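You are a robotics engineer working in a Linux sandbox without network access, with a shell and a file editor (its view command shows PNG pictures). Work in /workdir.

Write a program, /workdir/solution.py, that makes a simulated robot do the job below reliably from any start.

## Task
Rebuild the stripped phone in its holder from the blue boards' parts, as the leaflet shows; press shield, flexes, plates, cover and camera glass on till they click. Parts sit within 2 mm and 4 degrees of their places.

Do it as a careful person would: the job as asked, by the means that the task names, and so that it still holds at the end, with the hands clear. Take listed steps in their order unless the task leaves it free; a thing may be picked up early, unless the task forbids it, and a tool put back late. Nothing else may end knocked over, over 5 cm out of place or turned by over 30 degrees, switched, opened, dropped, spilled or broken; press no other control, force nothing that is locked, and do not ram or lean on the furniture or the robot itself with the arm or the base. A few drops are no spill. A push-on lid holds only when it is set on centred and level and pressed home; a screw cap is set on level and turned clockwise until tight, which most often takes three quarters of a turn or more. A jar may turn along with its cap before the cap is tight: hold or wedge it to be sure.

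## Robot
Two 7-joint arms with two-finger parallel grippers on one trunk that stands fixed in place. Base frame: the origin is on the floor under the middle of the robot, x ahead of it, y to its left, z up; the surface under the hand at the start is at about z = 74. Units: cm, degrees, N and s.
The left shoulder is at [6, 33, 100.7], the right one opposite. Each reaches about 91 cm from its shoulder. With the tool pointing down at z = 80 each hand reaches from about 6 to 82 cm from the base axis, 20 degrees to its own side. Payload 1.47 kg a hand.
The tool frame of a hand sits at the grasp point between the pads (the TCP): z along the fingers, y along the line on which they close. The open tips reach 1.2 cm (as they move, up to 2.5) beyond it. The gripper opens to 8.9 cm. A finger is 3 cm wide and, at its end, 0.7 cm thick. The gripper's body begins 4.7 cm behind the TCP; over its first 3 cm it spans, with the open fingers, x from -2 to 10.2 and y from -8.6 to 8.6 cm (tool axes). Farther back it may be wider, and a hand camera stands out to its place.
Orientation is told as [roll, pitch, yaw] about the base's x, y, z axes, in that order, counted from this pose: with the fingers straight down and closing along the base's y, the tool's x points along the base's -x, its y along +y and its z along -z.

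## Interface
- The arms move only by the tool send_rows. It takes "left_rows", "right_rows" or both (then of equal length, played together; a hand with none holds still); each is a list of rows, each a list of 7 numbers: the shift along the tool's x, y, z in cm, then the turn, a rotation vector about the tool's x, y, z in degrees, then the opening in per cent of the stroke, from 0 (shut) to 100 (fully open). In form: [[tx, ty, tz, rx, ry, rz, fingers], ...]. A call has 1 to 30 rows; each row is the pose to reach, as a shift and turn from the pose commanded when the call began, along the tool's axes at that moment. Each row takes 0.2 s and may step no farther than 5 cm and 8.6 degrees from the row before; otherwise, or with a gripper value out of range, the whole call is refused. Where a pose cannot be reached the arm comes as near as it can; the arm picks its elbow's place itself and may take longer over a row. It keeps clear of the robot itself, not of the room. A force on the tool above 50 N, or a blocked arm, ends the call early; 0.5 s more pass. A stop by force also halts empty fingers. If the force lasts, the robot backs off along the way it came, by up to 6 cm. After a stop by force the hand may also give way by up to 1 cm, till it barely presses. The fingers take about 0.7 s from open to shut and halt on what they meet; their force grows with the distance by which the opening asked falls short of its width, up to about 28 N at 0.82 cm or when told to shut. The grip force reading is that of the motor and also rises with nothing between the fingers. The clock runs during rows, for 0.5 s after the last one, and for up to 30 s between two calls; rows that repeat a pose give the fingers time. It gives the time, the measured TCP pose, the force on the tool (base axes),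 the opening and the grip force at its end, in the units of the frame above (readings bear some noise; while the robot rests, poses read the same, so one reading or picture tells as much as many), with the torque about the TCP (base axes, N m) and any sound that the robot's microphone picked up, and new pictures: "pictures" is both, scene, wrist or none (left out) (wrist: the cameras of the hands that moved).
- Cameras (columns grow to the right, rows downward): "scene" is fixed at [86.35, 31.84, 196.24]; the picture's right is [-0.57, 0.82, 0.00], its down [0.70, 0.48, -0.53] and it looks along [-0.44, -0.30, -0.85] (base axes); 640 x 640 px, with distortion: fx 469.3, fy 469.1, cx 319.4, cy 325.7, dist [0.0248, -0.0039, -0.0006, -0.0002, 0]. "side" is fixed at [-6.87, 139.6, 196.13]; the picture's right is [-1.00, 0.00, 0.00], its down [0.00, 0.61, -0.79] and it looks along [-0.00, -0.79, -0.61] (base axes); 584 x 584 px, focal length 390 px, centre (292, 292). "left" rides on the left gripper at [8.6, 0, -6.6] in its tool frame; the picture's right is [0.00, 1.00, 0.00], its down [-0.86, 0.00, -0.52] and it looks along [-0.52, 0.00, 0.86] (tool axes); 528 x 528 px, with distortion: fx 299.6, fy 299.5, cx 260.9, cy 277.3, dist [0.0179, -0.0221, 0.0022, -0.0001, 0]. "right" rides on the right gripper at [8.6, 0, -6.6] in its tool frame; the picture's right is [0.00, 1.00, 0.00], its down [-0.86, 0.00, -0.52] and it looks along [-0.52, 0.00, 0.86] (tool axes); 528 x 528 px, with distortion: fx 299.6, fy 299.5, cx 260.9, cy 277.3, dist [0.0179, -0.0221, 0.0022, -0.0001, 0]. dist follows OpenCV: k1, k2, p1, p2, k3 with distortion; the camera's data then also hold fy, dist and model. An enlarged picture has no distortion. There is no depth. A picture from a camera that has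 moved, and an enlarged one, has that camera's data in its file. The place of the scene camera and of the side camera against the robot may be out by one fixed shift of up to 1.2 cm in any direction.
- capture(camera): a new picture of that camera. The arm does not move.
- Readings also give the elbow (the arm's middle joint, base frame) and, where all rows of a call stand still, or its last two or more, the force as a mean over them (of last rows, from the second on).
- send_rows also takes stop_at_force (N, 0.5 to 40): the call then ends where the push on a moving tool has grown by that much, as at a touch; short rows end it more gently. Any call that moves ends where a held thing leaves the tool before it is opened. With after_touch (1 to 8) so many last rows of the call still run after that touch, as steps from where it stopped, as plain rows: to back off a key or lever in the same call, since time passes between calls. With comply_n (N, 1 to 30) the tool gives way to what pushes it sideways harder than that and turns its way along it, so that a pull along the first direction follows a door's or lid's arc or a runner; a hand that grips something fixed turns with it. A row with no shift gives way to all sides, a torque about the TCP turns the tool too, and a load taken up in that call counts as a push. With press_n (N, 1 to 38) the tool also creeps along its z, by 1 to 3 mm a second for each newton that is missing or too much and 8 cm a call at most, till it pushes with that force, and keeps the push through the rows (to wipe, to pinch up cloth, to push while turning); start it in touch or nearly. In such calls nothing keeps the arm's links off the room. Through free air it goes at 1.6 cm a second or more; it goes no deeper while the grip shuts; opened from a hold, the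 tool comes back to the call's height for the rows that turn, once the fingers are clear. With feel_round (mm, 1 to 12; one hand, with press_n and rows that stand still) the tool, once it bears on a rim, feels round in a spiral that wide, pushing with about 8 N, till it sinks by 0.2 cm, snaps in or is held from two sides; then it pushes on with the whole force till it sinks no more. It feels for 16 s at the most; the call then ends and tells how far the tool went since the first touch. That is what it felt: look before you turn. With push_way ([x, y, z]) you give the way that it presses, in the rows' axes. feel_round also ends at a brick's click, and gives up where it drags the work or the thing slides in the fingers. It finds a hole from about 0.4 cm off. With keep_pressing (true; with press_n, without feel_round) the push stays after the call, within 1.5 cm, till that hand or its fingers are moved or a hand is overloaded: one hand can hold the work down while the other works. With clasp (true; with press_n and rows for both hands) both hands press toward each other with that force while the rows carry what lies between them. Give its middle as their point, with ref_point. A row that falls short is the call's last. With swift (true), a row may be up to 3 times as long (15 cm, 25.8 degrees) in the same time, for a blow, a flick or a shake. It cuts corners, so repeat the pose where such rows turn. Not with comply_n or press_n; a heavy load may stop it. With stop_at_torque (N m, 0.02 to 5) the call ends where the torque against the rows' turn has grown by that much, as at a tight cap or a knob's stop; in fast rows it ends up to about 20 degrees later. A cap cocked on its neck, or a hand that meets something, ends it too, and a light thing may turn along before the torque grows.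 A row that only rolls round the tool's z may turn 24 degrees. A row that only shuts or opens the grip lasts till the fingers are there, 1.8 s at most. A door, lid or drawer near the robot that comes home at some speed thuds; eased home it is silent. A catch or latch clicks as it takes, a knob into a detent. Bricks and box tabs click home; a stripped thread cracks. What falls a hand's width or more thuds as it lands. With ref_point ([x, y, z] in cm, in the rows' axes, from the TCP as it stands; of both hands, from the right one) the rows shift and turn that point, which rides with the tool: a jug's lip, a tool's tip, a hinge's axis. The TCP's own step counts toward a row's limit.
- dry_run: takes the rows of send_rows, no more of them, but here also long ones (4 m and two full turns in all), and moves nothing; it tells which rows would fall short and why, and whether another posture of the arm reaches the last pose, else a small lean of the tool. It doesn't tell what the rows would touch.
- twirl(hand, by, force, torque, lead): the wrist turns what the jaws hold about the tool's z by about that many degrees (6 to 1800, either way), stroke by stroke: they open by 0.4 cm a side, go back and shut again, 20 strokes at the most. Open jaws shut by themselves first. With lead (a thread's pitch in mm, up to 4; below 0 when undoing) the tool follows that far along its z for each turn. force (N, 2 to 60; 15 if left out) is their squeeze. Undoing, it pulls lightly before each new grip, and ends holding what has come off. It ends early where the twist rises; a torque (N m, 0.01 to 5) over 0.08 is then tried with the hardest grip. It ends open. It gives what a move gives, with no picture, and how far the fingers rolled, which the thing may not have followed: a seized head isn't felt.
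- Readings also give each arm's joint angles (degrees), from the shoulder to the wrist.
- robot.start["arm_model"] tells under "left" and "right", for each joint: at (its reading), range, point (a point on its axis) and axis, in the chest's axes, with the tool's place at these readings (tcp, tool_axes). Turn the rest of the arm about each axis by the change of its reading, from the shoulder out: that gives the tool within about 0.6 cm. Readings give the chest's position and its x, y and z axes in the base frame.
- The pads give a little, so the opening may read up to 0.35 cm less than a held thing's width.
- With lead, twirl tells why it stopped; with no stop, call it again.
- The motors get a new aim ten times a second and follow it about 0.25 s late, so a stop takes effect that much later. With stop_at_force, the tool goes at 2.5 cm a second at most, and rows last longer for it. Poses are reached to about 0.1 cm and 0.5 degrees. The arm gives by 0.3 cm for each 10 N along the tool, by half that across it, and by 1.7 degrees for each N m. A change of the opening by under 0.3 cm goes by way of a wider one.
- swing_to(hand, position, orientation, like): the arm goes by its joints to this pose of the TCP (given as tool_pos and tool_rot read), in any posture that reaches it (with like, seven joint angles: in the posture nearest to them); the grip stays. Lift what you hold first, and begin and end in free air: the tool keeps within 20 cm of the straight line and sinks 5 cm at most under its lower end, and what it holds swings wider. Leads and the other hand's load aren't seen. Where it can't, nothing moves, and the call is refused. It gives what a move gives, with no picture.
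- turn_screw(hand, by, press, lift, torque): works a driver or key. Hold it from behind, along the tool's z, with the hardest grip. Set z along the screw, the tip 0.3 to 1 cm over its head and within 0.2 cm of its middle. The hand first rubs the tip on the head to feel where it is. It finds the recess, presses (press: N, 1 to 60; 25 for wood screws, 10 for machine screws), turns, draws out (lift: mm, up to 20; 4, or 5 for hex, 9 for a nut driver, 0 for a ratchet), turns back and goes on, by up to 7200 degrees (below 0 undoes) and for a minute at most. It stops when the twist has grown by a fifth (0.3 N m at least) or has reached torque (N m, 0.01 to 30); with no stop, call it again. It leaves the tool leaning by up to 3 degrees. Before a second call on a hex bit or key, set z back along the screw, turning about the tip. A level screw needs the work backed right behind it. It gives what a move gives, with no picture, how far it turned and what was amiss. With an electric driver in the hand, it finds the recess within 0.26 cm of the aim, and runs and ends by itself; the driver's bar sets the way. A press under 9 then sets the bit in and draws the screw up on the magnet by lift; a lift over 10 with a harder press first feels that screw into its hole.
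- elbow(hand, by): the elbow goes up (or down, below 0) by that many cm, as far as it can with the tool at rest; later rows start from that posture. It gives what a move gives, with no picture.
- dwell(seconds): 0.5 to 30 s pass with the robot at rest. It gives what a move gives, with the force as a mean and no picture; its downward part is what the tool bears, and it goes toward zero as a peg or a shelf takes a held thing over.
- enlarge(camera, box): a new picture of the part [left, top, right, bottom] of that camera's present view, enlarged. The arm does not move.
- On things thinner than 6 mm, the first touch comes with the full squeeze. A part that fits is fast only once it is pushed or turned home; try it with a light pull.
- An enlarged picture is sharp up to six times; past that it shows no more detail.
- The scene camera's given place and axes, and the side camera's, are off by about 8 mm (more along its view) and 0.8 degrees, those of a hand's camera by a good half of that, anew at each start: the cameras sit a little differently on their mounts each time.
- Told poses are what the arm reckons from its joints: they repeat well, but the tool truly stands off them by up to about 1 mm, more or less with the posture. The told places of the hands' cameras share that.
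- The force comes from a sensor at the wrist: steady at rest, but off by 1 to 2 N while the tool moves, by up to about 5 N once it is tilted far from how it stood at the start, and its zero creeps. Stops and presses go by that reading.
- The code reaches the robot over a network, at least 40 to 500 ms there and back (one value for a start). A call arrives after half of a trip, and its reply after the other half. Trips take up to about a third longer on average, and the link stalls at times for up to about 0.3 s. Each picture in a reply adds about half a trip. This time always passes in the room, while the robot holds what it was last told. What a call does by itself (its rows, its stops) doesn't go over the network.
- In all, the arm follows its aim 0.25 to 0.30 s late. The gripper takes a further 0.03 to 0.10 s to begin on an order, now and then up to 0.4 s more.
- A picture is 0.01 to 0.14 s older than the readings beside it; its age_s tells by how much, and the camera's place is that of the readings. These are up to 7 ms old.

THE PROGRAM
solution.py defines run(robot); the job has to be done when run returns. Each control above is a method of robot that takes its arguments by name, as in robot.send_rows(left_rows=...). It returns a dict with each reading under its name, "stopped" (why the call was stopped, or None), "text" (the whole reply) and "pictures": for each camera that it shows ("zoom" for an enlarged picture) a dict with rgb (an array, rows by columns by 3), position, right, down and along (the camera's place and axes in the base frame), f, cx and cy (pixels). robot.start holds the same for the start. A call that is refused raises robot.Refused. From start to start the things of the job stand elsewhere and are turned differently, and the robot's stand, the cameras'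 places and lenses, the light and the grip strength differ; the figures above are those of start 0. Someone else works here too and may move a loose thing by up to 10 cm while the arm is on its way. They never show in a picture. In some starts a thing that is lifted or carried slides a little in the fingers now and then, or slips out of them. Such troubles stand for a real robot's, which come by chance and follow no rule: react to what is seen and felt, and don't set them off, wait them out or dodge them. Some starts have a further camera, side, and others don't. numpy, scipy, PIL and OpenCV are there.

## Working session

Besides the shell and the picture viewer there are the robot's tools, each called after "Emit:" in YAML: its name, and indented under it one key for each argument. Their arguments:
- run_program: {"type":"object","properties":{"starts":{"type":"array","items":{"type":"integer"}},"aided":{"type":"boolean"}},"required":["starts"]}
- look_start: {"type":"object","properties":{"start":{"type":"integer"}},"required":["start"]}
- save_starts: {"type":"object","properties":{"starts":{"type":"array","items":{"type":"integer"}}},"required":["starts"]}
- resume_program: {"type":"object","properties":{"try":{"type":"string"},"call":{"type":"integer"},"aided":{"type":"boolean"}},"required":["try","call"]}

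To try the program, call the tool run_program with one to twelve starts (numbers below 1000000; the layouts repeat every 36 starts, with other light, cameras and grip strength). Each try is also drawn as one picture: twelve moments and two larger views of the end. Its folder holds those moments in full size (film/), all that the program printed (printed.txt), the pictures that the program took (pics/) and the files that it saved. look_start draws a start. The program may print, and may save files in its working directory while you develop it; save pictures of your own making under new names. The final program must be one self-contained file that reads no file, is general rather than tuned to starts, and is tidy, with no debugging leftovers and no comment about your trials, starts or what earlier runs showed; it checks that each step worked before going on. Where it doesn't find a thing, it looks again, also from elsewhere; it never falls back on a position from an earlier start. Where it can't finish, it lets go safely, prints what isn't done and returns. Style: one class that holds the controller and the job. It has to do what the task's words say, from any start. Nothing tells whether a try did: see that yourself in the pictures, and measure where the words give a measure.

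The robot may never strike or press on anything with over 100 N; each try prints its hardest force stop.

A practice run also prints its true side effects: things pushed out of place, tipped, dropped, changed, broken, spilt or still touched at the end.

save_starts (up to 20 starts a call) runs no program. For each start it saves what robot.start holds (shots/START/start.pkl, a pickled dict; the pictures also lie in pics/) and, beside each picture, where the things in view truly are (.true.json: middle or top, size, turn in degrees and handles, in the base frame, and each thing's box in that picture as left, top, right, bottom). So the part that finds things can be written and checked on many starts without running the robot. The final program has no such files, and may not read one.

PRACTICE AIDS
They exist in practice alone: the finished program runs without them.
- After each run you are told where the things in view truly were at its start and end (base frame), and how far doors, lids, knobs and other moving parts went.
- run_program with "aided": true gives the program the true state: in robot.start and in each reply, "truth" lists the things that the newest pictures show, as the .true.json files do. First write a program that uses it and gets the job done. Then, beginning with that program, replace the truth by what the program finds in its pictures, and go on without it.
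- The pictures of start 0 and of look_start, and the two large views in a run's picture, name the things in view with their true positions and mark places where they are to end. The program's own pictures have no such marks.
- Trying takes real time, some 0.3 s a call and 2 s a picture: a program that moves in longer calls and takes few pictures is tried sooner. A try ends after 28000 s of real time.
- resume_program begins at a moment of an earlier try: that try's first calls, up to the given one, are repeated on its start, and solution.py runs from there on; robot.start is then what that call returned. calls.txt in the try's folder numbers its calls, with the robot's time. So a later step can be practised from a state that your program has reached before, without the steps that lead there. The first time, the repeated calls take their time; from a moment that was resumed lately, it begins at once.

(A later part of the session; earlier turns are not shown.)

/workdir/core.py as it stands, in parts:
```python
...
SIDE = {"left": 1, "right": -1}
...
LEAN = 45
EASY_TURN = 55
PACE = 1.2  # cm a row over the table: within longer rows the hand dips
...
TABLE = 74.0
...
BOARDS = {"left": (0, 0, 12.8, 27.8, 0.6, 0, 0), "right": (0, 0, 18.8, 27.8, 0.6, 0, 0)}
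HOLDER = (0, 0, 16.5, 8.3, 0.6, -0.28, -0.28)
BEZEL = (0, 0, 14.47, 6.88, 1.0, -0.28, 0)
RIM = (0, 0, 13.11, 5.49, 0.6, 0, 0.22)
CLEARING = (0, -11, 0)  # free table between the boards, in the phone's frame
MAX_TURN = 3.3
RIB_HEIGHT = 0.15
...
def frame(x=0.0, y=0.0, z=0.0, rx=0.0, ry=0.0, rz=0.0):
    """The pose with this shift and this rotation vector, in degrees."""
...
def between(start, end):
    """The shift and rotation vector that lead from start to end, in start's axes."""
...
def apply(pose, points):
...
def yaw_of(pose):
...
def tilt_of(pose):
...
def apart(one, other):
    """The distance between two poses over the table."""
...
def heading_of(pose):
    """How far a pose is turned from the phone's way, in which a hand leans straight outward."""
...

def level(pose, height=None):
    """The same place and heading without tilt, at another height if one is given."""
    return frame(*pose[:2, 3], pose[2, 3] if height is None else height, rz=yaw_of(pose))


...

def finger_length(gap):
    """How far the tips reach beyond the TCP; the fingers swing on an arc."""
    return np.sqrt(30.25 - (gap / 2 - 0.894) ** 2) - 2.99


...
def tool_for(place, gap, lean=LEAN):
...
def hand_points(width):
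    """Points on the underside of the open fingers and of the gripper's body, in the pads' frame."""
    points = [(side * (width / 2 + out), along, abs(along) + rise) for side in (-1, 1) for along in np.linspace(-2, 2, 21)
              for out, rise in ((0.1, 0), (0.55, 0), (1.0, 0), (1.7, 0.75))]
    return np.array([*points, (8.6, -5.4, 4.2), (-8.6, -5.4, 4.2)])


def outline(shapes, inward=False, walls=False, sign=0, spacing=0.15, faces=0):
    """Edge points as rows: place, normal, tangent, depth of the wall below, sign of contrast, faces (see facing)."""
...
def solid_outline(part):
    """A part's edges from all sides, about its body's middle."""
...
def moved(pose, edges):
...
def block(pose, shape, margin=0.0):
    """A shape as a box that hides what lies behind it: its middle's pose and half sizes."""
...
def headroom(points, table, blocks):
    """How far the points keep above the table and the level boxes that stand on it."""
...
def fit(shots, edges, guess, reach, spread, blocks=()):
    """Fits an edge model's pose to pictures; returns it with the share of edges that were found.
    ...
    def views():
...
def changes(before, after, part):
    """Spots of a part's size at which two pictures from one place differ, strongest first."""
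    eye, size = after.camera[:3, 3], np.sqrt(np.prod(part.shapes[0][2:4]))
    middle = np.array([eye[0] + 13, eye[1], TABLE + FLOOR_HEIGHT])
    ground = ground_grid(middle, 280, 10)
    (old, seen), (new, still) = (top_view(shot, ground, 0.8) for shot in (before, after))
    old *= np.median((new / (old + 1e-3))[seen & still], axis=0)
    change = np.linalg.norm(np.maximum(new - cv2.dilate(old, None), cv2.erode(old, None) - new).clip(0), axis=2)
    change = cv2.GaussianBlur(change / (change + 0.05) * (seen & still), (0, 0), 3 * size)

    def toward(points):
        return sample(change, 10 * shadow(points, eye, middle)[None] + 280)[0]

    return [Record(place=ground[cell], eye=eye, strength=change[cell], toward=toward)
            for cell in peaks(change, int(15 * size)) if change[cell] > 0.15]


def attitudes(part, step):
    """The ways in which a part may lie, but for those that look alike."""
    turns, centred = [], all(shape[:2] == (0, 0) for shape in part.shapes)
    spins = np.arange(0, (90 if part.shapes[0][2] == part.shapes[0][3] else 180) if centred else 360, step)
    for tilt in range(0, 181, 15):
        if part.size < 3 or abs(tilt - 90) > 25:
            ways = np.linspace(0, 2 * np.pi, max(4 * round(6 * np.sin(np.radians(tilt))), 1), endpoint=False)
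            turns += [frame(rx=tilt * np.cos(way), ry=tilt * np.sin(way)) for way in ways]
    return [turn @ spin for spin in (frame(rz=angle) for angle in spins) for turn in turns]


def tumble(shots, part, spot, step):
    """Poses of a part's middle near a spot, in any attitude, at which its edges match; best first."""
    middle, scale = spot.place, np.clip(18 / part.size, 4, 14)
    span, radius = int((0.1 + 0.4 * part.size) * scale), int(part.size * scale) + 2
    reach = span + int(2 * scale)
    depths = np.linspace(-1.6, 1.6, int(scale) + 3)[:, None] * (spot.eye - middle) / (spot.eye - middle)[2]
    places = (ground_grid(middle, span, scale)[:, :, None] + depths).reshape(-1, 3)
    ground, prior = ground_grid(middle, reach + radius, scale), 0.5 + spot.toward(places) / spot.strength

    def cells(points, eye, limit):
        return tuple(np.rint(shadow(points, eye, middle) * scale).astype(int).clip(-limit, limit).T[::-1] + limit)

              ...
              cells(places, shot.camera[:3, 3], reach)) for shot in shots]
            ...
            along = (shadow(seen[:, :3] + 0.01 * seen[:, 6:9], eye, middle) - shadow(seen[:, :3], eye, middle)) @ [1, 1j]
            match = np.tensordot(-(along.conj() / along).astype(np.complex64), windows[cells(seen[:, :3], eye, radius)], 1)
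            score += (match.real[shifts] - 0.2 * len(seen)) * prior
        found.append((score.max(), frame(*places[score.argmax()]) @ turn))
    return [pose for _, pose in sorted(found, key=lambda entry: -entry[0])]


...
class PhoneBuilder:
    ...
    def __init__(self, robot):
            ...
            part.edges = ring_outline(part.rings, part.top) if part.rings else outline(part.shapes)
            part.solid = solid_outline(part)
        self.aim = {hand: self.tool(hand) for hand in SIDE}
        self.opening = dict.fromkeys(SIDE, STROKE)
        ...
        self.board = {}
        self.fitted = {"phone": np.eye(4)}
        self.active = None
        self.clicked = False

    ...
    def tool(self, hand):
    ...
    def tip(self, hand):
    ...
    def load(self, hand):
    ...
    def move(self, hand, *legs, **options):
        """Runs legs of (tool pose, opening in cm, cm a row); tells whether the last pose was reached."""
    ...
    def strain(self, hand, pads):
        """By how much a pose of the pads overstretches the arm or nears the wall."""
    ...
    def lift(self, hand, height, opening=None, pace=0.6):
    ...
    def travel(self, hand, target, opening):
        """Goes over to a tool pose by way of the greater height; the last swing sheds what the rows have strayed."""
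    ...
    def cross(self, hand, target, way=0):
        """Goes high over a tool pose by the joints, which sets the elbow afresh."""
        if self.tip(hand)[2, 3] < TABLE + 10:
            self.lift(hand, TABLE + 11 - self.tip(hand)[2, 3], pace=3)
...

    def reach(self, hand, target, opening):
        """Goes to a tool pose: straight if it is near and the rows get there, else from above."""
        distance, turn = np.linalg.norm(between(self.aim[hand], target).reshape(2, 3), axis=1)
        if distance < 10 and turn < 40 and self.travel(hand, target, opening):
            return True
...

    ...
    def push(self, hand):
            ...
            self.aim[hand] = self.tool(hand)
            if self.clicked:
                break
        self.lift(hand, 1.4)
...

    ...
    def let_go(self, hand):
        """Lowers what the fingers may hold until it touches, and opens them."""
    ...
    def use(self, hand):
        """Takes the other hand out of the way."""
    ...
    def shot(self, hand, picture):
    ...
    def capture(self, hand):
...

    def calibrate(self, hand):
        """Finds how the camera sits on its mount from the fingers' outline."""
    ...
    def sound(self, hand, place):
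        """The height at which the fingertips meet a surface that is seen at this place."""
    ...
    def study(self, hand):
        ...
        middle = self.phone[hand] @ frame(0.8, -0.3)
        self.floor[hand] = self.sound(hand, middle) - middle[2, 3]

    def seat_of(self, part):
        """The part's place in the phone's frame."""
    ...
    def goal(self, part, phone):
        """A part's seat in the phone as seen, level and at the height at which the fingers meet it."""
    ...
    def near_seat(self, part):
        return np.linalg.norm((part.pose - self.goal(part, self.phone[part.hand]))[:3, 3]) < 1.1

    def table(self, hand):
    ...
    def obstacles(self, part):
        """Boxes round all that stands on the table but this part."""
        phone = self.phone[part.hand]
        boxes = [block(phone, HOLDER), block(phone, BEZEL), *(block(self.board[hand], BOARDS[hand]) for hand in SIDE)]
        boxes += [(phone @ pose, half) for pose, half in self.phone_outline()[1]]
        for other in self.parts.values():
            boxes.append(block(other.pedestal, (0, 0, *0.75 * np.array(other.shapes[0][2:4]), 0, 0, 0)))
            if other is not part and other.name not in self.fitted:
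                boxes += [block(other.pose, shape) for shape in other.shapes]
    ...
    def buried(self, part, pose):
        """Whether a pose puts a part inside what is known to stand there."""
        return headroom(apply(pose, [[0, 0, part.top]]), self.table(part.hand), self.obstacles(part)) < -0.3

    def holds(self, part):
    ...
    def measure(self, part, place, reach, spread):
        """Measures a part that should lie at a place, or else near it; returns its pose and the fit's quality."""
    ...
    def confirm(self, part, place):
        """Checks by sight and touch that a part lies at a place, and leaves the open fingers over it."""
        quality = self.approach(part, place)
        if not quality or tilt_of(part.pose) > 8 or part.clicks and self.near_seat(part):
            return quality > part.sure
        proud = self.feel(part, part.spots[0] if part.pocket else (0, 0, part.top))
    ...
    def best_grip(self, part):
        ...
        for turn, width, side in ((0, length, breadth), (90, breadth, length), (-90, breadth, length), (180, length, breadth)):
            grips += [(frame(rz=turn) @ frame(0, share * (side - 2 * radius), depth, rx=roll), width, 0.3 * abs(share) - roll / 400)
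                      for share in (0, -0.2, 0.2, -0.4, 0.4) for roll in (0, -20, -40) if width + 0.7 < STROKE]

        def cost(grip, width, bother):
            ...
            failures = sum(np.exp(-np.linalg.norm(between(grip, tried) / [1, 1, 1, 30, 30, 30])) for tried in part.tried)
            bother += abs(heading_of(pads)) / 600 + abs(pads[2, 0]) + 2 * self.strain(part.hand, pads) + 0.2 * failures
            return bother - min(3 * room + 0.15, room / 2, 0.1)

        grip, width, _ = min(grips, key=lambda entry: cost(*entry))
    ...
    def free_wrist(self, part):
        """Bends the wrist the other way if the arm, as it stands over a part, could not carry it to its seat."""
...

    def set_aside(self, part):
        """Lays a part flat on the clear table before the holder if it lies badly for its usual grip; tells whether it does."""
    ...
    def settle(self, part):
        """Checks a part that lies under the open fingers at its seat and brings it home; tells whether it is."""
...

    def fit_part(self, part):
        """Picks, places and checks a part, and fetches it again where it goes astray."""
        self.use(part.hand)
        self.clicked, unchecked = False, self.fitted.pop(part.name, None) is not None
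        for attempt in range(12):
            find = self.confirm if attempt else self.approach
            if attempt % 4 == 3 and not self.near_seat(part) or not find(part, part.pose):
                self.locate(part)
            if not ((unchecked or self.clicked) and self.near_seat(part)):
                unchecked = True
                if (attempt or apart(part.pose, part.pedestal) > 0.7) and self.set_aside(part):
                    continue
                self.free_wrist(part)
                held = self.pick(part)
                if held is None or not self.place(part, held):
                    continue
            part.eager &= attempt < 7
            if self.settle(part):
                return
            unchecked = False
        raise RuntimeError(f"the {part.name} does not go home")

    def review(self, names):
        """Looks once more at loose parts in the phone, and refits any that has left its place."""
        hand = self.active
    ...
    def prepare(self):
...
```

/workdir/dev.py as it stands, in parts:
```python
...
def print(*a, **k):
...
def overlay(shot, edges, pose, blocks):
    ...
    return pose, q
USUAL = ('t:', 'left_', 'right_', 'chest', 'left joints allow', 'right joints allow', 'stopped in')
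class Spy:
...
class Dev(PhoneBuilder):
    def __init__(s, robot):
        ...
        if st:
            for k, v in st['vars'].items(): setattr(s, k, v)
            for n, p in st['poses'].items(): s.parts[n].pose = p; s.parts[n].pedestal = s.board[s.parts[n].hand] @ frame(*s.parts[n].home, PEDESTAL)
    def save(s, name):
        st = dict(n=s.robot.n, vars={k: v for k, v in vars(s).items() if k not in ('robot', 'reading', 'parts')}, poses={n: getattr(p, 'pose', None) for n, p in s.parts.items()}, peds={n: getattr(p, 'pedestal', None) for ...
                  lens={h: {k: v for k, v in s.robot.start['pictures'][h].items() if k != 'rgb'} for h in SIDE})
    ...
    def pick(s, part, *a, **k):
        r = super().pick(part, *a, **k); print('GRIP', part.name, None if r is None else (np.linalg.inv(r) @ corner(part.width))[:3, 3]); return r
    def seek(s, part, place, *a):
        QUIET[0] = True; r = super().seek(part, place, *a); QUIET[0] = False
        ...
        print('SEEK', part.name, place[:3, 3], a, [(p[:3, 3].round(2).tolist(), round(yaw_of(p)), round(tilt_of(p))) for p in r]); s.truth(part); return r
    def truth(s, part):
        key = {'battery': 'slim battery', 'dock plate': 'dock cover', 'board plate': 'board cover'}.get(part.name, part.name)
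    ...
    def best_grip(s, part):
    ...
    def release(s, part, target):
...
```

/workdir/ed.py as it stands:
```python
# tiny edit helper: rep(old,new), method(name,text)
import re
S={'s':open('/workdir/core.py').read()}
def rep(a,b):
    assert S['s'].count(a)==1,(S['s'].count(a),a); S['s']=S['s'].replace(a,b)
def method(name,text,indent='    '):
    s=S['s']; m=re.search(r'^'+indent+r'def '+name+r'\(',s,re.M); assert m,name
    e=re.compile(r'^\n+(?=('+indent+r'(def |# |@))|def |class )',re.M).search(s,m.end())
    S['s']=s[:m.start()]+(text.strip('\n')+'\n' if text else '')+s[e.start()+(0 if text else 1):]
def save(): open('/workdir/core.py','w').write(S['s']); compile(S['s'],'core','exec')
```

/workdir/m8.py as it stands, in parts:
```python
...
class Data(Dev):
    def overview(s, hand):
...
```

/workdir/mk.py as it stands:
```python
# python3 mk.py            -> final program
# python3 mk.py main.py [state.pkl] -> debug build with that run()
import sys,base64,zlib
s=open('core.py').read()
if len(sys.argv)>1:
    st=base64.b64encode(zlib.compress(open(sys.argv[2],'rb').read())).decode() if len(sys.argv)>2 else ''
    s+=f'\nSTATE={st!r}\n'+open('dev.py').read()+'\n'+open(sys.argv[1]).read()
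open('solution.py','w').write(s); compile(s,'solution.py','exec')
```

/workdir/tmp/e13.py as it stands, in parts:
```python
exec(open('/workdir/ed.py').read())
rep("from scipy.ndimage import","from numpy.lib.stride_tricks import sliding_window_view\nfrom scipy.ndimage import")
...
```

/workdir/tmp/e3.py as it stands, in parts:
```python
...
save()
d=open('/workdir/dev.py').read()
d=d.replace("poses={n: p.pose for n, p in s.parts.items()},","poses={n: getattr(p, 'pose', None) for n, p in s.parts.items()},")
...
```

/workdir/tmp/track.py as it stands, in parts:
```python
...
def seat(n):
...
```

```bash
cd /workdir; cat > tmp/e14.py <<'E'
exec(open('/workdir/ed.py').read())
rep("abs(tilt - 90) > 25","abs(tilt - 90) > 40")
rep("int((0.1 + 0.4 * part.size) * scale)","int(0.6 * part.size * scale)")
rep('''            match = np.tensordot(-(along.conj() / along).astype(np.complex64), windows[cells(seen[:, :3], eye, radius)], 1)
            score += (match.real[shifts] - 0.2 * len(seen)) * prior
''','''            weights = -100 * along.conj() ** 2 / abs(along)
            match = np.tensordot(weights.astype(np.complex64), windows[cells(seen[:, :3], eye, radius)], 1)
            score += (match.real[shifts] - 0.15 * len(seen)) * prior
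        score[places[:, 2] + edges[:, 2].min() - middle[2] < TABLE - 0.6] = -np.inf
''')
save()
E
python3 tmp/e14.py; cd tmp; time python3 rec3.py '3 board p' '5 dock p' '7 dock p' '8 board p' '2 long' '7 long' '8 long' '1 head' '1 wide' '1 main c' 'shield' '8 coin'
```

```text
1 headphone jack   true  12 got   0 q 0.79 dyaw -0 err [-0.  -0.1 -0.4]
2 long flex        true   0 got   4 q 0.83 dyaw 0 err [ 0.1 -0.2 -0.8]
8 long flex        true  15 got  11 q 0.87 dyaw -1 err [ 0.1  0.1 -0.6]
19 
 [[ 0.78  3.37 -0.1  -0.15 -0.81]
 [ 0.82  3.76 -0.06 -0.11 -0.42]
 [ 0.92  5.07 -0.    0.02 -0.02]
 [ 0.99  8.55  0.11  0.09  0.05]
 [ 1.    8.7   0.12  0.11  0.31]]
real	0m59.990s
user	1m55.145s
sys	0m1.670s
```

```bash
cd /workdir/tmp; cat > tab.py <<'E'
from rec3 import *
import glob,json
for key in ('6 chip shield','3 chip shield','8 long flex','7 long flex','6 long flex'):
    f=next(f for f in files if key.replace(' ','/drop_',1).replace(' ','_')+'.pkl' in f); d=load(f); T=np.array(d.truth['centre'])
    s=np.sign(apply(np.linalg.inv(d.phone),T)[0]); best=[]
    for name,shapes,z in (('bolt',[[(0,0,D,D,D/2,0,0)] for D in (.8,.9,1.,1.1)],(-1.2,-.9,-.6)),('tab',[[(0,0,a,b,.05,0,0)] for a in (1.8,2.,2.2) for b in (2.,2.2,2.4)],(-1.35,))):
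        R=[(*fit(d.views[:2],outline(sh),d.phone@frame(s*9.3,0,h),(.4,.4,.3,0,0,0),(.3,.3,.3,0,0,0)),sh) for sh in shapes for h in z]
        p,q,sh=max(R,key=lambda r:r[1]); print(key,name,round(q,2),sh[0][2:4],apply(np.linalg.inv(d.phone),p[:3,3]).round(2))
E
python3 tab.py; ls ../shots | wc -l; python3 - <<'E'
import glob,json,numpy as np
rows=[]
for f in glob.glob('/workdir/shots/*/pics/*scene.true.json'):
    t=json.load(open(f)); t=t if isinstance(t,list) else t.get('things',t)
    if not rows: print([x['name'] for x in t])
    rows.append(t)
print(len(rows))
E
```

```text
6 chip shield bolt 0.95 (0.9, 0.9) [-9.59 -0.04 -1.05]
6 chip shield tab 0.66 (1.8, 2.2) [-9.61 -0.07 -1.39]
3 chip shield bolt 0.93 (0.8, 0.8) [-9.51 -0.01 -1.07]
3 chip shield tab 0.82 (2.0, 2.2) [-9.46 -0.04 -1.22]
8 long flex bolt 0.4 (1.1, 1.1) [ 9.53 -0.05 -1.3 ]
8 long flex tab 0.75 (2.0, 2.0) [ 9.5   0.09 -1.13]
7 long flex bolt 0.97 (0.8, 0.8) [ 9.5   0.03 -1.06]
7 long flex tab 0.62 (2.0, 2.0) [ 9.42  0.14 -1.22]
6 long flex bolt 0.45 (0.9, 0.9) [ 9.31  0.19 -0.61]
6 long flex tab 0.78 (1.8, 2.2) [ 9.56 -0.04 -1.28]
36
['green main board', 'blue dock board', 'ear speaker', 'front camera', 'main camera', 'wide camera', 'speaker box', 'coin motor', 'headphone jack', 'slim battery', 'charging coil', 'chip shield', 'long flex', 'battery flex', 'board cover plate', 'dock cover plate']
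36
```

```bash
cd /workdir; python3 - <<'E'
import glob,pickle,re,numpy as np
from core import *
seen={}
for d in sorted(glob.glob('runs/0[23]*_start*')):
    k=int(d.split('start')[1])%36; fs=sorted(glob.glob(d+'/state_*.pkl'))
    if k in seen or not fs: continue
    v=pickle.load(open(fs[0],'rb'))['vars']
    if len(v['board'])<2: continue
    P=v['phone']['left']; out=[]
    for h in SIDE:
        L,B=BOARDS[h][2:4]; t=np.linspace(-.5,.5,41)
        pts=np.array([(a*L,b*B,0) for a in t for b in (-.5,.5)]+[(b*L,a*B,0) for a in t for b in (-.5,.5)])
        q=apply(np.linalg.inv(P)@v['board'][h],pts)
        for lo,hi in ((-14,-8),(-24,-14)):
            m=(q[:,1]>lo)&(q[:,1]<hi); out.append(round(abs(q[m,0]).min(),1) if m.any() else 99)
    seen[k]=(P[0,3],P[1,3],*out)
A=np.array(list(seen.values())); print(len(A)); print(np.sort(A,0)[[0,1,2,5,len(A)//2,-1]].round(1))
E
cat m4.py
```

```text
36
[[69.4 -1.5  9.3  8.9  9.6  9.2]
 [69.4 -1.5  9.7  9.2 10.1  9.2]
 [69.5 -1.5 10.4 10.3 10.2  9.8]
 [69.5 -1.5 10.7 10.7 10.8 10.9]
 [69.5  8.5 12.6 13.2 14.5 16.1]
 [74.5  8.6 14.  99.  20.8 99. ]]
class Drop(Dev):
    armed=None
    def travel(s, hand, target, opening, pace=4.9):
        if s.armed is None or pace!=3: return super().travel(hand,target,opening,pace)
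        part,f=s.armed; s.armed=None
        here=s.aim[hand]; end=frame(z=max(here[2,3]-target[2,3],0))@target; way=between(here,end)
        n=int(np.ceil(np.linalg.norm(way[:3])/3)); at=lambda k: here@frame(*(way*min(k,n)/n)); wide=part.width+.25
        if f<0: legs=[(here,wide,3),(at(1),opening,3)]
        elif f>1: legs=[(end,opening,3),(target,opening,3),(target,wide,3),(target,opening,3)]
        else:
            k=int(f*n); legs=[(at(j),opening,3.1) for j in range(1,k+1)]+[(at(k+1),wide,3.1),(at(k+2),wide,3.1),(at(k+3),wide,3.1)]
        s.move(hand,*legs); s.move(hand,(s.aim[hand],opening,1))
        print('DROP',part.name,round(f,2),s.tip(hand)[:3,3]); s.reading={**s.reading,'truth':s.robot.capture(camera=hand).get('truth')}; s.truth(part)
        return False
    def place(s, part, held):
        if part.name in s.todo: s.armed=(part,s.todo.pop(part.name))
        return super().place(part,held)
def run(robot):
    b=Drop(robot); rng=np.random.default_rng(int(abs(robot.start['left_tool_pos'][0])*100)+SEED); names=list(b.parts); late=rng.random()<LATE
    b.todo={n:rng.uniform(.1,1.02) for n in (names[10:] if late else names[:10])}; plan=dict(b.todo)
    b.prepare(); out=[]; fails=0
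    for part in b.parts.values():
        if part.seat[0] not in b.fitted: continue
        if not late and part.name not in plan or late and fails>1: break
        n0=b.robot.n
        try: b.fit_part(part); res='ok'
        except (RuntimeError,robot.Refused) as e:
            fails+=1; res='FAIL '+str(e)[-22:]; print('FAILED',part.name,e); b.let_go(part.hand); b.lift(part.hand,4,pace=2)
            b.reading={**b.reading,'truth':b.robot.capture(camera=part.hand).get('truth')}; b.truth(part); part.pose=frame(0,0,0)
        if part.name in plan or res!='ok': out.append(f"{part.name[:9]} {res} {b.robot.n-n0}")
    print('>>',' | '.join(out))
SEED=1; LATE=.6
```

View /workdir/start0/pics/000_side.png

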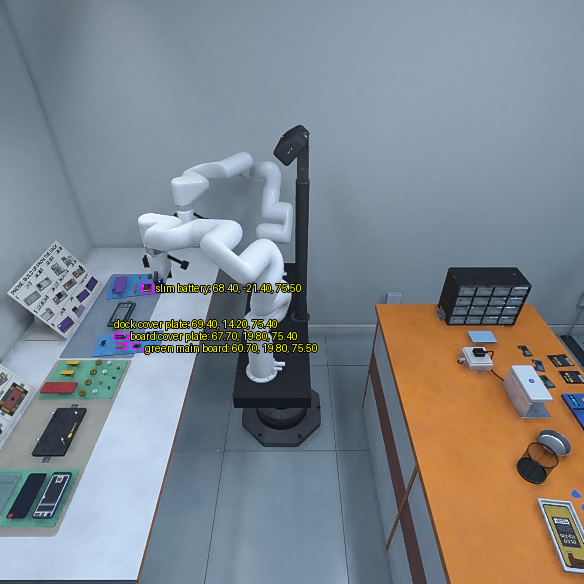

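```bash
cd /workdir; cat > m9.py <<'E'
def run(robot):
    QUIET[0] = True
    b = Dev(robot); b.prepare(); out = []
    for hand in ('left', 'right'):
        b.use(hand)
        for lean, back in ((45, 11), (65, 11), (72, 11), (80, 11), (-5, 11), (-28, 19), (-38, 19)):
            x, y = apply(b.phone[hand], (0, -back, 0))[:2]; T = b.table(hand) + max(0, -3 * np.sin(np.radians(lean)))
            at = lambda h: tool_for(frame(x, y, T + h, rz=-90), 1, lean)
            if lean > 40: ok = b.cross(hand, at(4), 1)
            ok = b.travel(hand, at(4), 1); J = np.rint(b.reading[hand + '_joint angles'])
            b.move(hand, (at(-.5), 1, .25), stop_at_force=2)
            out.append(f"{hand[0]} lean {lean} ok {ok} J {J} stop {b.tip(hand)[2,3]-T:.2f} {str(b.reading['stopped'])[:30]} F {b.reading[hand+'_ft_force']} M {b.reading[hand+'_wrist_torque']}")
            if lean in (72, -28): r = robot.capture(camera='scene')
            b.move(hand, (at(4), 1, 1))
    print('>>\n' + '\n'.join(out))
    raise SystemError('end of harness')
E
python3 mk.py m9.py
```

```text
(no output)
```

Emit:
run_program:
  starts: [1]

```text
start 1: the program crashed; ended at 226 s after 115 calls; force stops 0; side effects: none; picture: runs/039_start1/film.png
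truly, at the start (base frame, cm): green main board middle [66.5, 30.6, 75.5], turned -85.0 degrees; blue dock board middle [58.2, -6.2, 75.5], turned -116.0 degrees; ear speaker middle [58.9, 31.2, 75.5], turned -85.0 degrees; front camera middle [59.3, 27.0, 75.6], turned -85.0 degrees; main camera middle [59.6, 22.8, 75.7], turned -85.0 degrees; wide camera middle [63.5, 23.1, 75.7], turned -85.0 degrees; speaker box middle [55.8, -11.1, 75.6], turned -116.0 degrees; coin motor middle [53.8, -15.0, 75.5], turned -116.0 degrees; headphone jack middle [52.1, -18.6, 75.6], turned -116.0 degrees; slim battery middle [63.0, -10.1, 75.5], turned -116.0 degrees; charging coil middle [57.8, -19.0, 75.4], turned -116.0 degrees; chip shield middle [67.8, 24.7, 75.3], turned -85.0 degrees; long flex middle [67.5, -13.8, 75.2], turned -116.0 degrees; battery flex middle [62.0, -21.7, 75.2], turned -116.0 degrees; board cover plate middle [73.6, 30.3, 75.4], turned -85.0 degrees; dock cover plate middle [75.0, 24.6, 75.4], turned -85.0 degrees
truly, at the end (base frame, cm): green main board middle [66.5, 30.6, 75.5], turned -85.0 degrees; blue dock board middle [58.2, -6.2, 75.5], turned -116.0 degrees; ear speaker middle [58.9, 31.2, 75.5], turned -85.0 degrees; main camera middle [59.6, 22.8, 75.7], turned -85.0 degrees; wide camera middle [63.5, 23.1, 75.7], turned -85.0 degrees; speaker box middle [55.8, -11.1, 75.6], turned -116.0 degrees; slim battery middle [63.0, -10.1, 75.5], turned -116.0 degrees; charging coil middle [57.8, -19.0, 75.4], turned -116.0 degrees; chip shield middle [67.8, 24.7, 75.3], turned -85.0 degrees; long flex middle [67.5, -13.8, 75.2], turned -116.0 degrees; battery flex middle [62.0, -21.7, 75.2], turned -116.0 degrees; board cover plate middle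 [73.6, 30.3, 75.4], turned -85.0 degrees; dock cover plate middle [75.0, 24.6, 75.4], turned -85.0 degrees; purple back cover middle [73.1, -21.0, 75.8], turned -116.0 degrees; camera glass middle [81.2, 28.8, 75.5], turned -85.0 degrees; stripped phone middle [69.5, 8.5, 75.9], turned -90.0 degrees
>>
l lean 45 ok True J [  10.   24.   17.  123. -111.   25.  127.] stop 0.03 stopped in row 18 (left hand): F [0.3, 0.1, 0.0] M [-0.01, 0.01, -0.01]
l lean 65 ok True J [  15.   26.   20.  132. -135.   52.  155.] stop 0.03 stopped in row 18 (left hand): F [0.3, 0.2, -0.2] M [-0.02, -0.06, -0.05]
l lean 72 ok True J [  17.   29.   21.  134. -138.   63.  159.] stop 0.53 stopped in row 16 (left hand): F [0.3, 0.5, -0.5] M [-0.03, -0.07, -0.06]
l lean 80 ok True J [  19.   34.   21.  135. -141.   76.  163.] stop 2.10 stopped in row 10 (left hand): F [0.4, 0.3, -0.7] M [0.0, -0.11, -0.04]
l lean -5 ok True J [ -5.  45.  38.  89. -27.  61.  40.] stop 0.03 stopped in row 18 (left hand): F [-0.2, 0.0, 0.8] M [0.01, -0.01, 0.02]
l lean -28 ok True J [ -4.  50.  39.  80. -15.  84.  35.] stop 0.05 stopped in row 18 (left hand): F [-0.1, 0.3, 0.6] M [-0.02, -0.04, 0.05]
l lean -38 ok True J [  1.  60.  36.  63. -12.  98.  33.] stop 0.02 stopped in row 18 (left hand): F [-0.2, 0.5, 1.0] M [0.0, -0.02, 0.03]
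r lean 45 ok True J [ 64.  39. -25. 103. -65.  18. 108.] stop 0.04 stopped in row 18 (right hand) F [1.8, -0.1, 1.2] M [0.0, 0.32, 0.02]
r lean 65 ok True J [  68.   41.  -22.  106. -102.   37.  147.] stop 0.03 stopped in row 18 (right hand) F [3.9, 0.4, 2.7] M [-0.01, 0.55, -0.04]
r lean 72 ok True J [  75.   45.  -27.  106. -105.   42.  155.] stop 0.50 stopped in row 16 (right hand) F [3.8, 0.5, 2.7] M [-0.04, 0.57, -0.08]
r lean 80 ok True J [  76.   48.  -24.  107. -109.   52.  161.] stop 2.06 stopped in row 10 (right hand) F [4.3, 0.4, 3.0] M [-0.01, 0.55, -0.05]
r lean -5 ok True J [ 26.  60.  21.  54. -16.  73.  43.] stop 0.00 stopped in row 18 (right hand) F [-0.8, -0.4, 0.9] M [0.01, -0.13, -0.01]
r lean -28 ok True J [ 31.  77.  23.  22.  -5. 105.  40.] stop 0.01 stopped in row 18 (right hand) F [-0.9, 0.1, 0.9] M [-0.06, -0.15, 0.03]
r lean -38 ok False J [ 31.  75.  18.  24.  -0. 103.  39.] stop 3.35 None F [-0.9, 0.3, 0.8] M [-0.04, -0.16, 0.02]
Traceback (most recent call last):
  File "solution.py", line 1325, in run
    raise SystemError('end of harness')
SystemError: end of harness
```

```bash
cd /workdir; cat > tmp/e15.py <<'E'
exec(open('/workdir/ed.py').read())
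rep('''CLEARING = (0, -11, 0)  # free table between the boards, in the phone's frame
''','''TABS = [(u, 0, size, size, 0, -1.6, top) for u in (-9.5, 9.5) for size, top in ((2.1, -1.3), (0.9, -1.05))]
CLEARING = (0, -11)  # free table between the boards, in the phone's frame
FORECOURT = (0, -26)  # free table where the hand has room to lean toward the holder
STEEP = 21  # the most that a hand can lean further with its fingers on the table
''')
rep('''    return np.array([*points, (8.6, -5.4, 4.2), (-8.6, -5.4, 4.2)])''','''    return np.array([*points, (8.6, -5.4, 4.2), (-8.6, -5.4, 4.2), *((x, -10.3, 4.7) for x in (-3, 0, 3))])''')
rep('''def finger_length(gap):''','''def symmetry(shapes):
    """The least turn after which a part looks the same."""
    _, _, length, breadth, radius, _, _ = shapes[0]
    if {(-u, -v, *rest) for u, v, *rest in shapes} != set(shapes):
        return 360
    return 180 if length != breadth else 90 if 2 * radius < length else 5


def lying(part):
    """A copy of a part; if it is overturned, as a block on its lowest face, with its top down or toward the hand."""
    _, _, length, breadth, _, bottom, top = part.shapes[0]
    sizes = np.array([length, breadth, top - bottom])
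    flat = min(length, breadth) > 3 * sizes[2]
    if tilt_of(part.pose) < (90 if flat else 45):
        return Record(**vars(part), base=np.eye(4), upright=True)

    def merit(turn):
        pose, (across, along, _) = part.pose @ turn, sizes @ abs(turn[:3, :3])
        handy = (along > across) == flat if abs(along - across) > 0.3 else True
        return 100 * pose[2, 2] - 100 * flat * (turn[2, 2] > -0.5) - 4 * turn[2, 1] + 2 * handy - abs(heading_of(pose)) / 180

    turn = max((frame(0, 0, 0, *way) for way in Rotation.create_group("O").as_rotvec(degrees=True)), key=merit)
    across, along, height = sizes @ abs(turn[:3, :3])
    base = part.middle @ turn @ frame(z=-height / 2)
    block_only = dict(pose=part.pose @ base, shapes=[(0, 0, across, along, 0, 0, height)], top=height, width=across,
                      grip=frame(z=0.4 * height - 0.12), edges=moved(np.linalg.inv(base) @ part.middle, part.solid))
    return Record(**{**vars(part), **block_only}, base=base, upright=False, flat=flat)


def finger_length(gap):''')
rep('''    turns, centred = [], all(shape[:2] == (0, 0) for shape in part.shapes)
    spins = np.arange(0, (90 if part.shapes[0][2] == part.shapes[0][3] else 180) if centred else 360, step)
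''','''    turns, spins = [], np.arange(0, max(symmetry(part.shapes), 90), step)
''')
rep("change[cell] > 0.15]","change[cell] > 0.25]")
rep("            part.solid = solid_outline(part)\n","            part.solid, part.middle = solid_outline(part), frame(z=np.mean(part.shapes[0][5:]))\n")
rep("        self.fitted = {\"phone\": np.eye(4)}\n","        self.overviews = {}\n        self.fitted = {\"phone\": np.eye(4)}\n")
rep('''        """Goes high over a tool pose by the joints, which sets the elbow afresh."""
''','''        """Goes high over a tool pose by the joints, which sets the elbow afresh; a steep hand's wrist bends upward."""
        way = 1 if is_steep(target) else way
''')
rep("if distance < 10 and turn < 40 and self.travel","if distance < 10 and turn < 40 and not is_steep(target) and self.travel")
rep('''def level(pose, height=None):''','''def is_steep(tool):
    return tool[2, 2] > -np.cos(np.radians(LEAN + 12))


def level(pose, height=None):''')
rep('''    def calibrate(self, hand):''','''    def overview(self, hand):
        """A picture of a hand's board and the phone, always from the same place."""
        self.use(hand)
        board, phone = self.board[hand][:3, 3], self.phone[hand][:3, 3]
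        place = frame(max(board[0] - 20, phone[0] - 26), (board[1] + phone[1]) / 2, TABLE + 24, rz=-90)
        self.cross(hand, tool_for(place, 0, 31))
        self.lift(hand, 0, opening=0)
        return self.capture(hand)

    def calibrate(self, hand):''')
rep('''        self.floor[hand] = self.sound(hand, middle) - middle[2, 3]
''','''        self.floor[hand] = self.sound(hand, middle) - middle[2, 3]
        self.overviews[hand] = [self.overview(hand)]
''')
rep("        return np.linalg.norm((part.pose - self.goal(part, self.phone[part.hand]))[:3, 3]) < 1.1",
    "        return np.linalg.norm((part.pose - self.goal(part, self.phone[part.hand]))[:3, 3]) < 1.1 and tilt_of(part.pose) < 30")
rep("        boxes = [block(phone, HOLDER), block(phone, BEZEL), *(block(self.board[hand], BOARDS[hand]) for hand in SIDE)]\n",
    "        boxes = [block(phone, shape) for shape in (HOLDER, BEZEL, *TABS)]\n        boxes += [block(self.board[hand], BOARDS[hand]) for hand in SIDE]\n")
rep("            if other is not part and other.name not in self.fitted:","            if other.name != part.name and other.name not in self.fitted:")
rep("        return headroom(apply(pose, [[0, 0, part.top]]), self.table(part.hand), self.obstacles(part)) < -0.3",
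    "        return headroom((pose @ part.middle)[None, :3, 3], self.table(part.hand), self.obstacles(part)) < -0.25 - 0.02 * part.size")
method('seek','')
method('locate','''
    def examine(self, part, spot):
        """Looks at a spot from three sides; tells whether the part lies there, and notes how."""
        shots = []
        for back, side in ((6, -5), (13, 0), (6, 5)):
            x, y = spot.place[:2] + [-back - 0.3 * part.size, side]
            self.reach(part.hand, tool_for(frame(x, y, TABLE + 6 + 0.6 * part.size, rz=-90), 0, 31), 0)
            shots.append(self.look(part.hand, spot.place, 1.6 * part.size + 4))
        others = [other.pose @ other.middle for other in self.parts.values() if other is not part and other.size < 1.6 * part.size]
        for middle, quality in recognise(shots, part, spot)[:6]:
            pose = middle @ np.linalg.inv(part.middle)
            taken = any(np.linalg.norm((middle - other)[:3, 3]) < 0.4 for other in others)
            if quality > 0.92 - 0.45 * spot.strength and not taken and not self.buried(part, pose):
                alike = (pose @ frame(rz=spin) for spin in range(0, 360, symmetry(part.shapes)))
                part.pose = max(alike, key=lambda twin: twin[:3, 0] @ part.pedestal[:3, 0] - 2 * abs(twin[2, 0]))
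                return self.confirm(part, part.pose) if tilt_of(pose) < 6 or self.near_seat(part) else True
        return False

    def locate(self, part):
        """Finds a part that has gone astray by what has changed on the table: lately, since the start, or on the other side."""
        last, (other_hand,) = part.pose, set(SIDE) - {part.hand}
        explained = [place for other in self.parts.values() if other.name in self.fitted for place in (other.pedestal, other.pose)]
        for hand, earlier in ((part.hand, -1), (part.hand, 0), (other_hand, 0)):
            spots = changes(self.overviews[hand][earlier], self.overview(hand), part)
            self.use(part.hand)
            spots.sort(key=lambda spot: 0.4 * (apart(frame(*spot.place), part.pedestal) < 1) - spot.strength)
            spots = [spot for spot in spots if earlier or all(apart(frame(*spot.place), place) > 2 for place in explained)]
            if any(self.examine(part, spot) for spot in spots[:4]):
                return
            if earlier and any(self.confirm(part, level(place)) for place in (last, part.pedestal)):
                return
        raise RuntimeError(f"the {part.name} is not found lying where it can be gripped")
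''')
rep("        if not quality or tilt_of(part.pose) > 8 or part.clicks and self.near_seat(part):\n            return quality > part.sure","        if not quality or tilt_of(part.pose) > 6 or part.clicks and self.near_seat(part):\n            return quality > part.sure")
rep("0.3 * abs(share) - roll / 400)\n                      for share in (0, -0.2, 0.2, -0.4, 0.4) for roll in (0, -20, -40) if",
    "0.3 * abs(share) + abs(roll) / 400)\n                      for share in (0, -0.2, 0.2, -0.4, 0.4) for roll in (0, 20, -20, -40) if")
rep("            bother += abs(heading_of(pads)) / 600 + abs(pads[2, 0]) + 2 * self.strain(part.hand, pads) + 0.2 * failures\n",
    "            bother += abs(heading_of(pads)) / 600 + abs(pads[2, 0]) + 2 * self.strain(part.hand, pads) + 0.2 * failures\n            bother += 0.5 * is_steep(tool_for(pads, width)) + 2 * max(-0.8 - pads[2, 1], 0)\n")
rep('''        if self.clicked:
            squeeze = wide''','''        if self.clicked or not self.holds(part):
            squeeze = wide''')
method('set_aside','''
    def lay_down(self, loose, spot):
        """Picks a loose part up and lets it go just above the table, at a spot's place and in its attitude."""
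        hand, width = loose.hand, loose.width

        def lowered():
            tips = apply(np.linalg.inv(held), [(x, 0, finger_length(width)) for x in (-1.5, 1.5)])
            hull = apply(np.linalg.inv(loose.base) @ loose.middle, loose.solid[:, :3])
            return frame(z=self.table(hand) + 0.08 - apply(spot, np.vstack([tips, hull]))[:, 2].min()) @ spot

        over = frame(z=max(TABLE + 1.2 - loose.pose[2, 3], 0) + 1.6) @ tool_for(loose.pose @ loose.grip, width)
        if not self.reach(hand, over, width + 0.7):
            return False
        pose, quality = self.measure(loose, loose.pose, (0.4, 0.4, 0, 0, 0, 2), (0.5, 0.5, 0, 0, 0, 1))
        loose.pose = pose if quality > 0.66 else loose.pose
        held = self.pick(loose)
        if held is not None:
            held = self.carry(loose, held, lowered(), 3.5 + 0.1 * loose.size)
        if held is None:
            return False
        self.release(loose, lowered() @ np.linalg.inv(held))
        loose.tried.clear()
        return True

    def set_aside(self, part):
        """Takes a part that lies badly for its usual grip a step toward lying well on the clear table.

        Returns None if it lies well already, and else whether it has been laid down upright.
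        """
        hand, loose = part.hand, lying(part)
        clearing, forecourt = (level(self.phone[hand] @ frame(*place), self.table(hand)) for place in (CLEARING, FORECOURT))
        tilt, heading = tilt_of(loose.pose), abs(heading_of(loose.pose))
        if not loose.upright and apart(loose.pose, clearing) < 4 and tilt < 15 and heading < 30:
            near_end = min(0.5 - loose.shapes[0][3] / 2, 0) * loose.flat
            loose.grip = np.linalg.inv(loose.pose) @ level(loose.pose) @ loose.grip @ frame(y=near_end, rx=STEEP)
            spot = forecourt @ frame(rx=-104) if loose.flat else clearing @ frame(rx=-80)
        else:
            loose.grip, loose.width = self.best_grip(loose)
            if loose.grip is part.grip and tilt < 6 and heading < EASY_TURN:
                return None
            inward = (90 - SIDE[hand] * round(yaw_of(loose.grip))) % 360 - 90
            spot = clearing @ frame(rz=SIDE[hand] * (inward - np.clip(inward, -40, 100)))
        done = self.lay_down(loose, spot)
        part.pose = loose.pose @ np.linalg.inv(loose.base)
        return done and loose.upright
''')
method('fit_part','''
    def fit_part(self, part):
        """Picks, places and checks a part, and fetches it again where it goes astray."""
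        self.overviews[part.hand][1:] = [self.overview(part.hand)]
        self.clicked, unchecked = False, self.fitted.pop(part.name, None) is not None
        known = True
        for attempt in range(16):
            if not (known and (self.confirm if attempt else self.approach)(part, part.pose)):
                self.locate(part)
            if not ((unchecked or self.clicked) and self.near_seat(part)):
                unchecked = True
                known = self.set_aside(part) if attempt or not unmoved(part) else None
                if known is not None:
                    continue
                self.free_wrist(part)
                held = self.pick(part)
                if held is None or not self.place(part, held):
                    continue
            part.eager &= attempt < 9
            if self.settle(part):
                return
            unchecked, known = False, attempt % 3 < 2
        raise RuntimeError(f"the {part.name} does not go home")
''')
rep("not unmoved(part) else None","np.linalg.norm(between(part.pedestal, part.pose) / [1, 1, 1, 8, 8, 30]) > 0.7 else None")
save()
E
python3 tmp/e15.py; python3 - <<'E'
s=open('/workdir/dev.py').read()
a=s.index('    def seek('); b=s.index('    def truth(')
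s=s[:a]+'''    def examine(s, part, spot):
        QUIET[0] = True; s.exam = part; t0 = time.process_time(); r = super().examine(part, spot); QUIET[0] = False
        print('EXAMINED', part.name, r, part.pose[:3, 3].round(2), round(yaw_of(part.pose)), round(tilt_of(part.pose)), 'cpu', round(time.process_time() - t0)); s.truth(part); return r
    def lay_down(s, loose, spot):
        print('LAY', loose.name, 'upright' if loose.upright else 'overturned', loose.shapes[0][2:4], 'heading', round(heading_of(loose.pose)), 'tilt', round(tilt_of(loose.pose)), 'grip', between(np.eye(4), loose.grip).round(1), 'to', round(heading_of(spot)), round(tilt_of(spot)))
        r = super().lay_down(loose, spot); print('LAID', r); return r
'''+s[b:]
s=s.replace("USUAL = (","""_recognise = recognise; _changes = changes
def pack(sh): return {**vars(sh), 'image': np.rint(sh.image ** 2 * 255).astype('u1')}
def changes(before, after, part):
    r = _changes(before, after, part); _n[0] += 1; print('CHANGES', f'c{_n[0]:03d}', [(x.place[:2].round(1).tolist(), round(float(x.strength), 2)) for x in r[:6]]); PAIR[:] = [before, after]
    cv2.imwrite(f'c{_n[0]:03d}_{TAG[0]}.jpg', np.hstack([(x.image ** 1.5 * 255).astype('u1')[..., ::-1] for x in (before, after)])); return r
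PAIR = []
def recognise(shots, part, spot):
    r = _recognise(shots, part, spot); _n[0] += 1; name = f'r{_n[0]:03d}_{TAG[0]}'; QUIET[0] = False
    print('RECOGNISE', name, spot.place[:2].round(1), [(p[:3, 3].round(1).tolist(), round(yaw_of(p)), round(tilt_of(p)), round(q, 2)) for p, q in r[:3]])
    cv2.imwrite(name + '.jpg', np.hstack([overlay(x, part.solid, r[0][0], ()) for x in shots]), [1, 80])
    pickle.dump(dict(name=part.name, views=[pack(x) for x in shots], before=pack(PAIR[0]), after=pack(PAIR[1]), place=spot.place, best=r[0]), open(name + '.pkl', 'wb'))
    return r
USUAL = (""")
s=s.replace("if k not in ('robot', 'reading', 'parts')}","if k not in ('robot', 'reading', 'parts', 'overviews', 'exam')}")
s=s.replace("            for k, v in st['vars'].items(): setattr(s, k, v)\n","            for k, v in st['vars'].items(): setattr(s, k, v)\n            s.overviews = {h: [] for h in SIDE}\n")
open('/workdir/dev.py','w').write(s)
E
cat > m4.py <<'E'
class Drop(Dev):
    armed = None
    def carry(s, part, held, place, height):
        if s.armed is None: return super().carry(part, held, place, height)
        f, roll = s.armed; s.armed = None; hand = part.hand
        here = s.aim[hand]; end = frame(z=height) @ place @ np.linalg.inv(held); end[2, 3] = max(here[2, 3], end[2, 3]); way = between(here, end)
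        n = int(np.ceil(np.linalg.norm(way[:3]) / PACE)); k = int(f * n); at = lambda j: here @ frame(*(way * min(j, n) / n))
        if roll:
            s.move(hand, (at(k), s.opening[hand], PACE)); t = s.tip(hand); there = frame(z=2.5 + 0.3 * part.size) @ t @ frame(rx=roll) @ np.linalg.inv(t) @ s.aim[hand]
            s.travel(hand, there, s.opening[hand]); s.move(hand, (s.aim[hand], part.width + .5, 1), (s.aim[hand], part.width + .5, 1))
        else: s.move(hand, *[(at(j), s.opening[hand] if j <= k else part.width + .25, 1.3) for j in range(1, k + 5)])
        part.pose = level(s.tool(hand) @ held, part.pose[2, 3]); print('DROP', part.name, round(f, 2), roll, s.tip(hand)[:3, 3])
        return None
    def look(s, hand, point, size):
        return super().look(hand, point, size)
    def capture(s, hand):
        r = s.robot.capture(camera=hand); s.seen = r.get('truth') or []; return s.shot(hand, r['pictures'][hand])
    def truth(s, part):
        key = {'battery': 'slim battery', 'dock plate': 'dock cover', 'board plate': 'board cover'}.get(part.name, part.name)
        for t in getattr(s, 'seen', []):
            if key in t['name']: print('TRUTH', t.get('centre'), t.get('yaw'), t.get('tilt')); s.tilts.setdefault(part.name, t.get('tilt'))
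    def place(s, part, held):
        if part.name in s.todo: s.armed = s.todo.pop(part.name)
        return super().place(part, held)
def run(robot):
    b = Drop(robot); b.tilts = {}; rng = np.random.default_rng(int(abs(robot.start['left_tool_pos'][0]) * 100) + SEED); names = list(b.parts); late = rng.random() < LATE
    b.todo = {n: (rng.uniform(.1, 1.02), 0) for n in (names[10:] if late else names[:10])}
    for n in b.todo:
        if b.parts[n].size < 3 and rng.random() < SPILL: b.todo[n] = (rng.uniform(.1, .75), -round(rng.uniform(40, 70)))
    plan = dict(b.todo); b.prepare(); out = []; fails = 0
    for part in b.parts.values():
        if part.seat[0] not in b.fitted: continue
        if not late and part.name not in plan or late and fails > 1: break
        n0 = b.robot.n
        try: b.fit_part(part); res = 'ok'
        except (RuntimeError, robot.Refused) as e:
            fails += 1; res = 'FAIL ' + str(e)[-22:]; print('FAILED', part.name, e); b.let_go(part.hand); b.overview(part.hand); b.truth(part); part.pose = frame(0, 0, 0)
        if part.name in plan or res != 'ok': out.append(f"{part.name[:9]} {b.tilts.get(part.name)} {res} {b.robot.n - n0}")
    print('>>', ' | '.join(out))
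    raise SystemError('end of harness')
SEED = 1; LATE = 0; SPILL = .7
E
python3 mk.py m4.py
```

```text
(no output)
```

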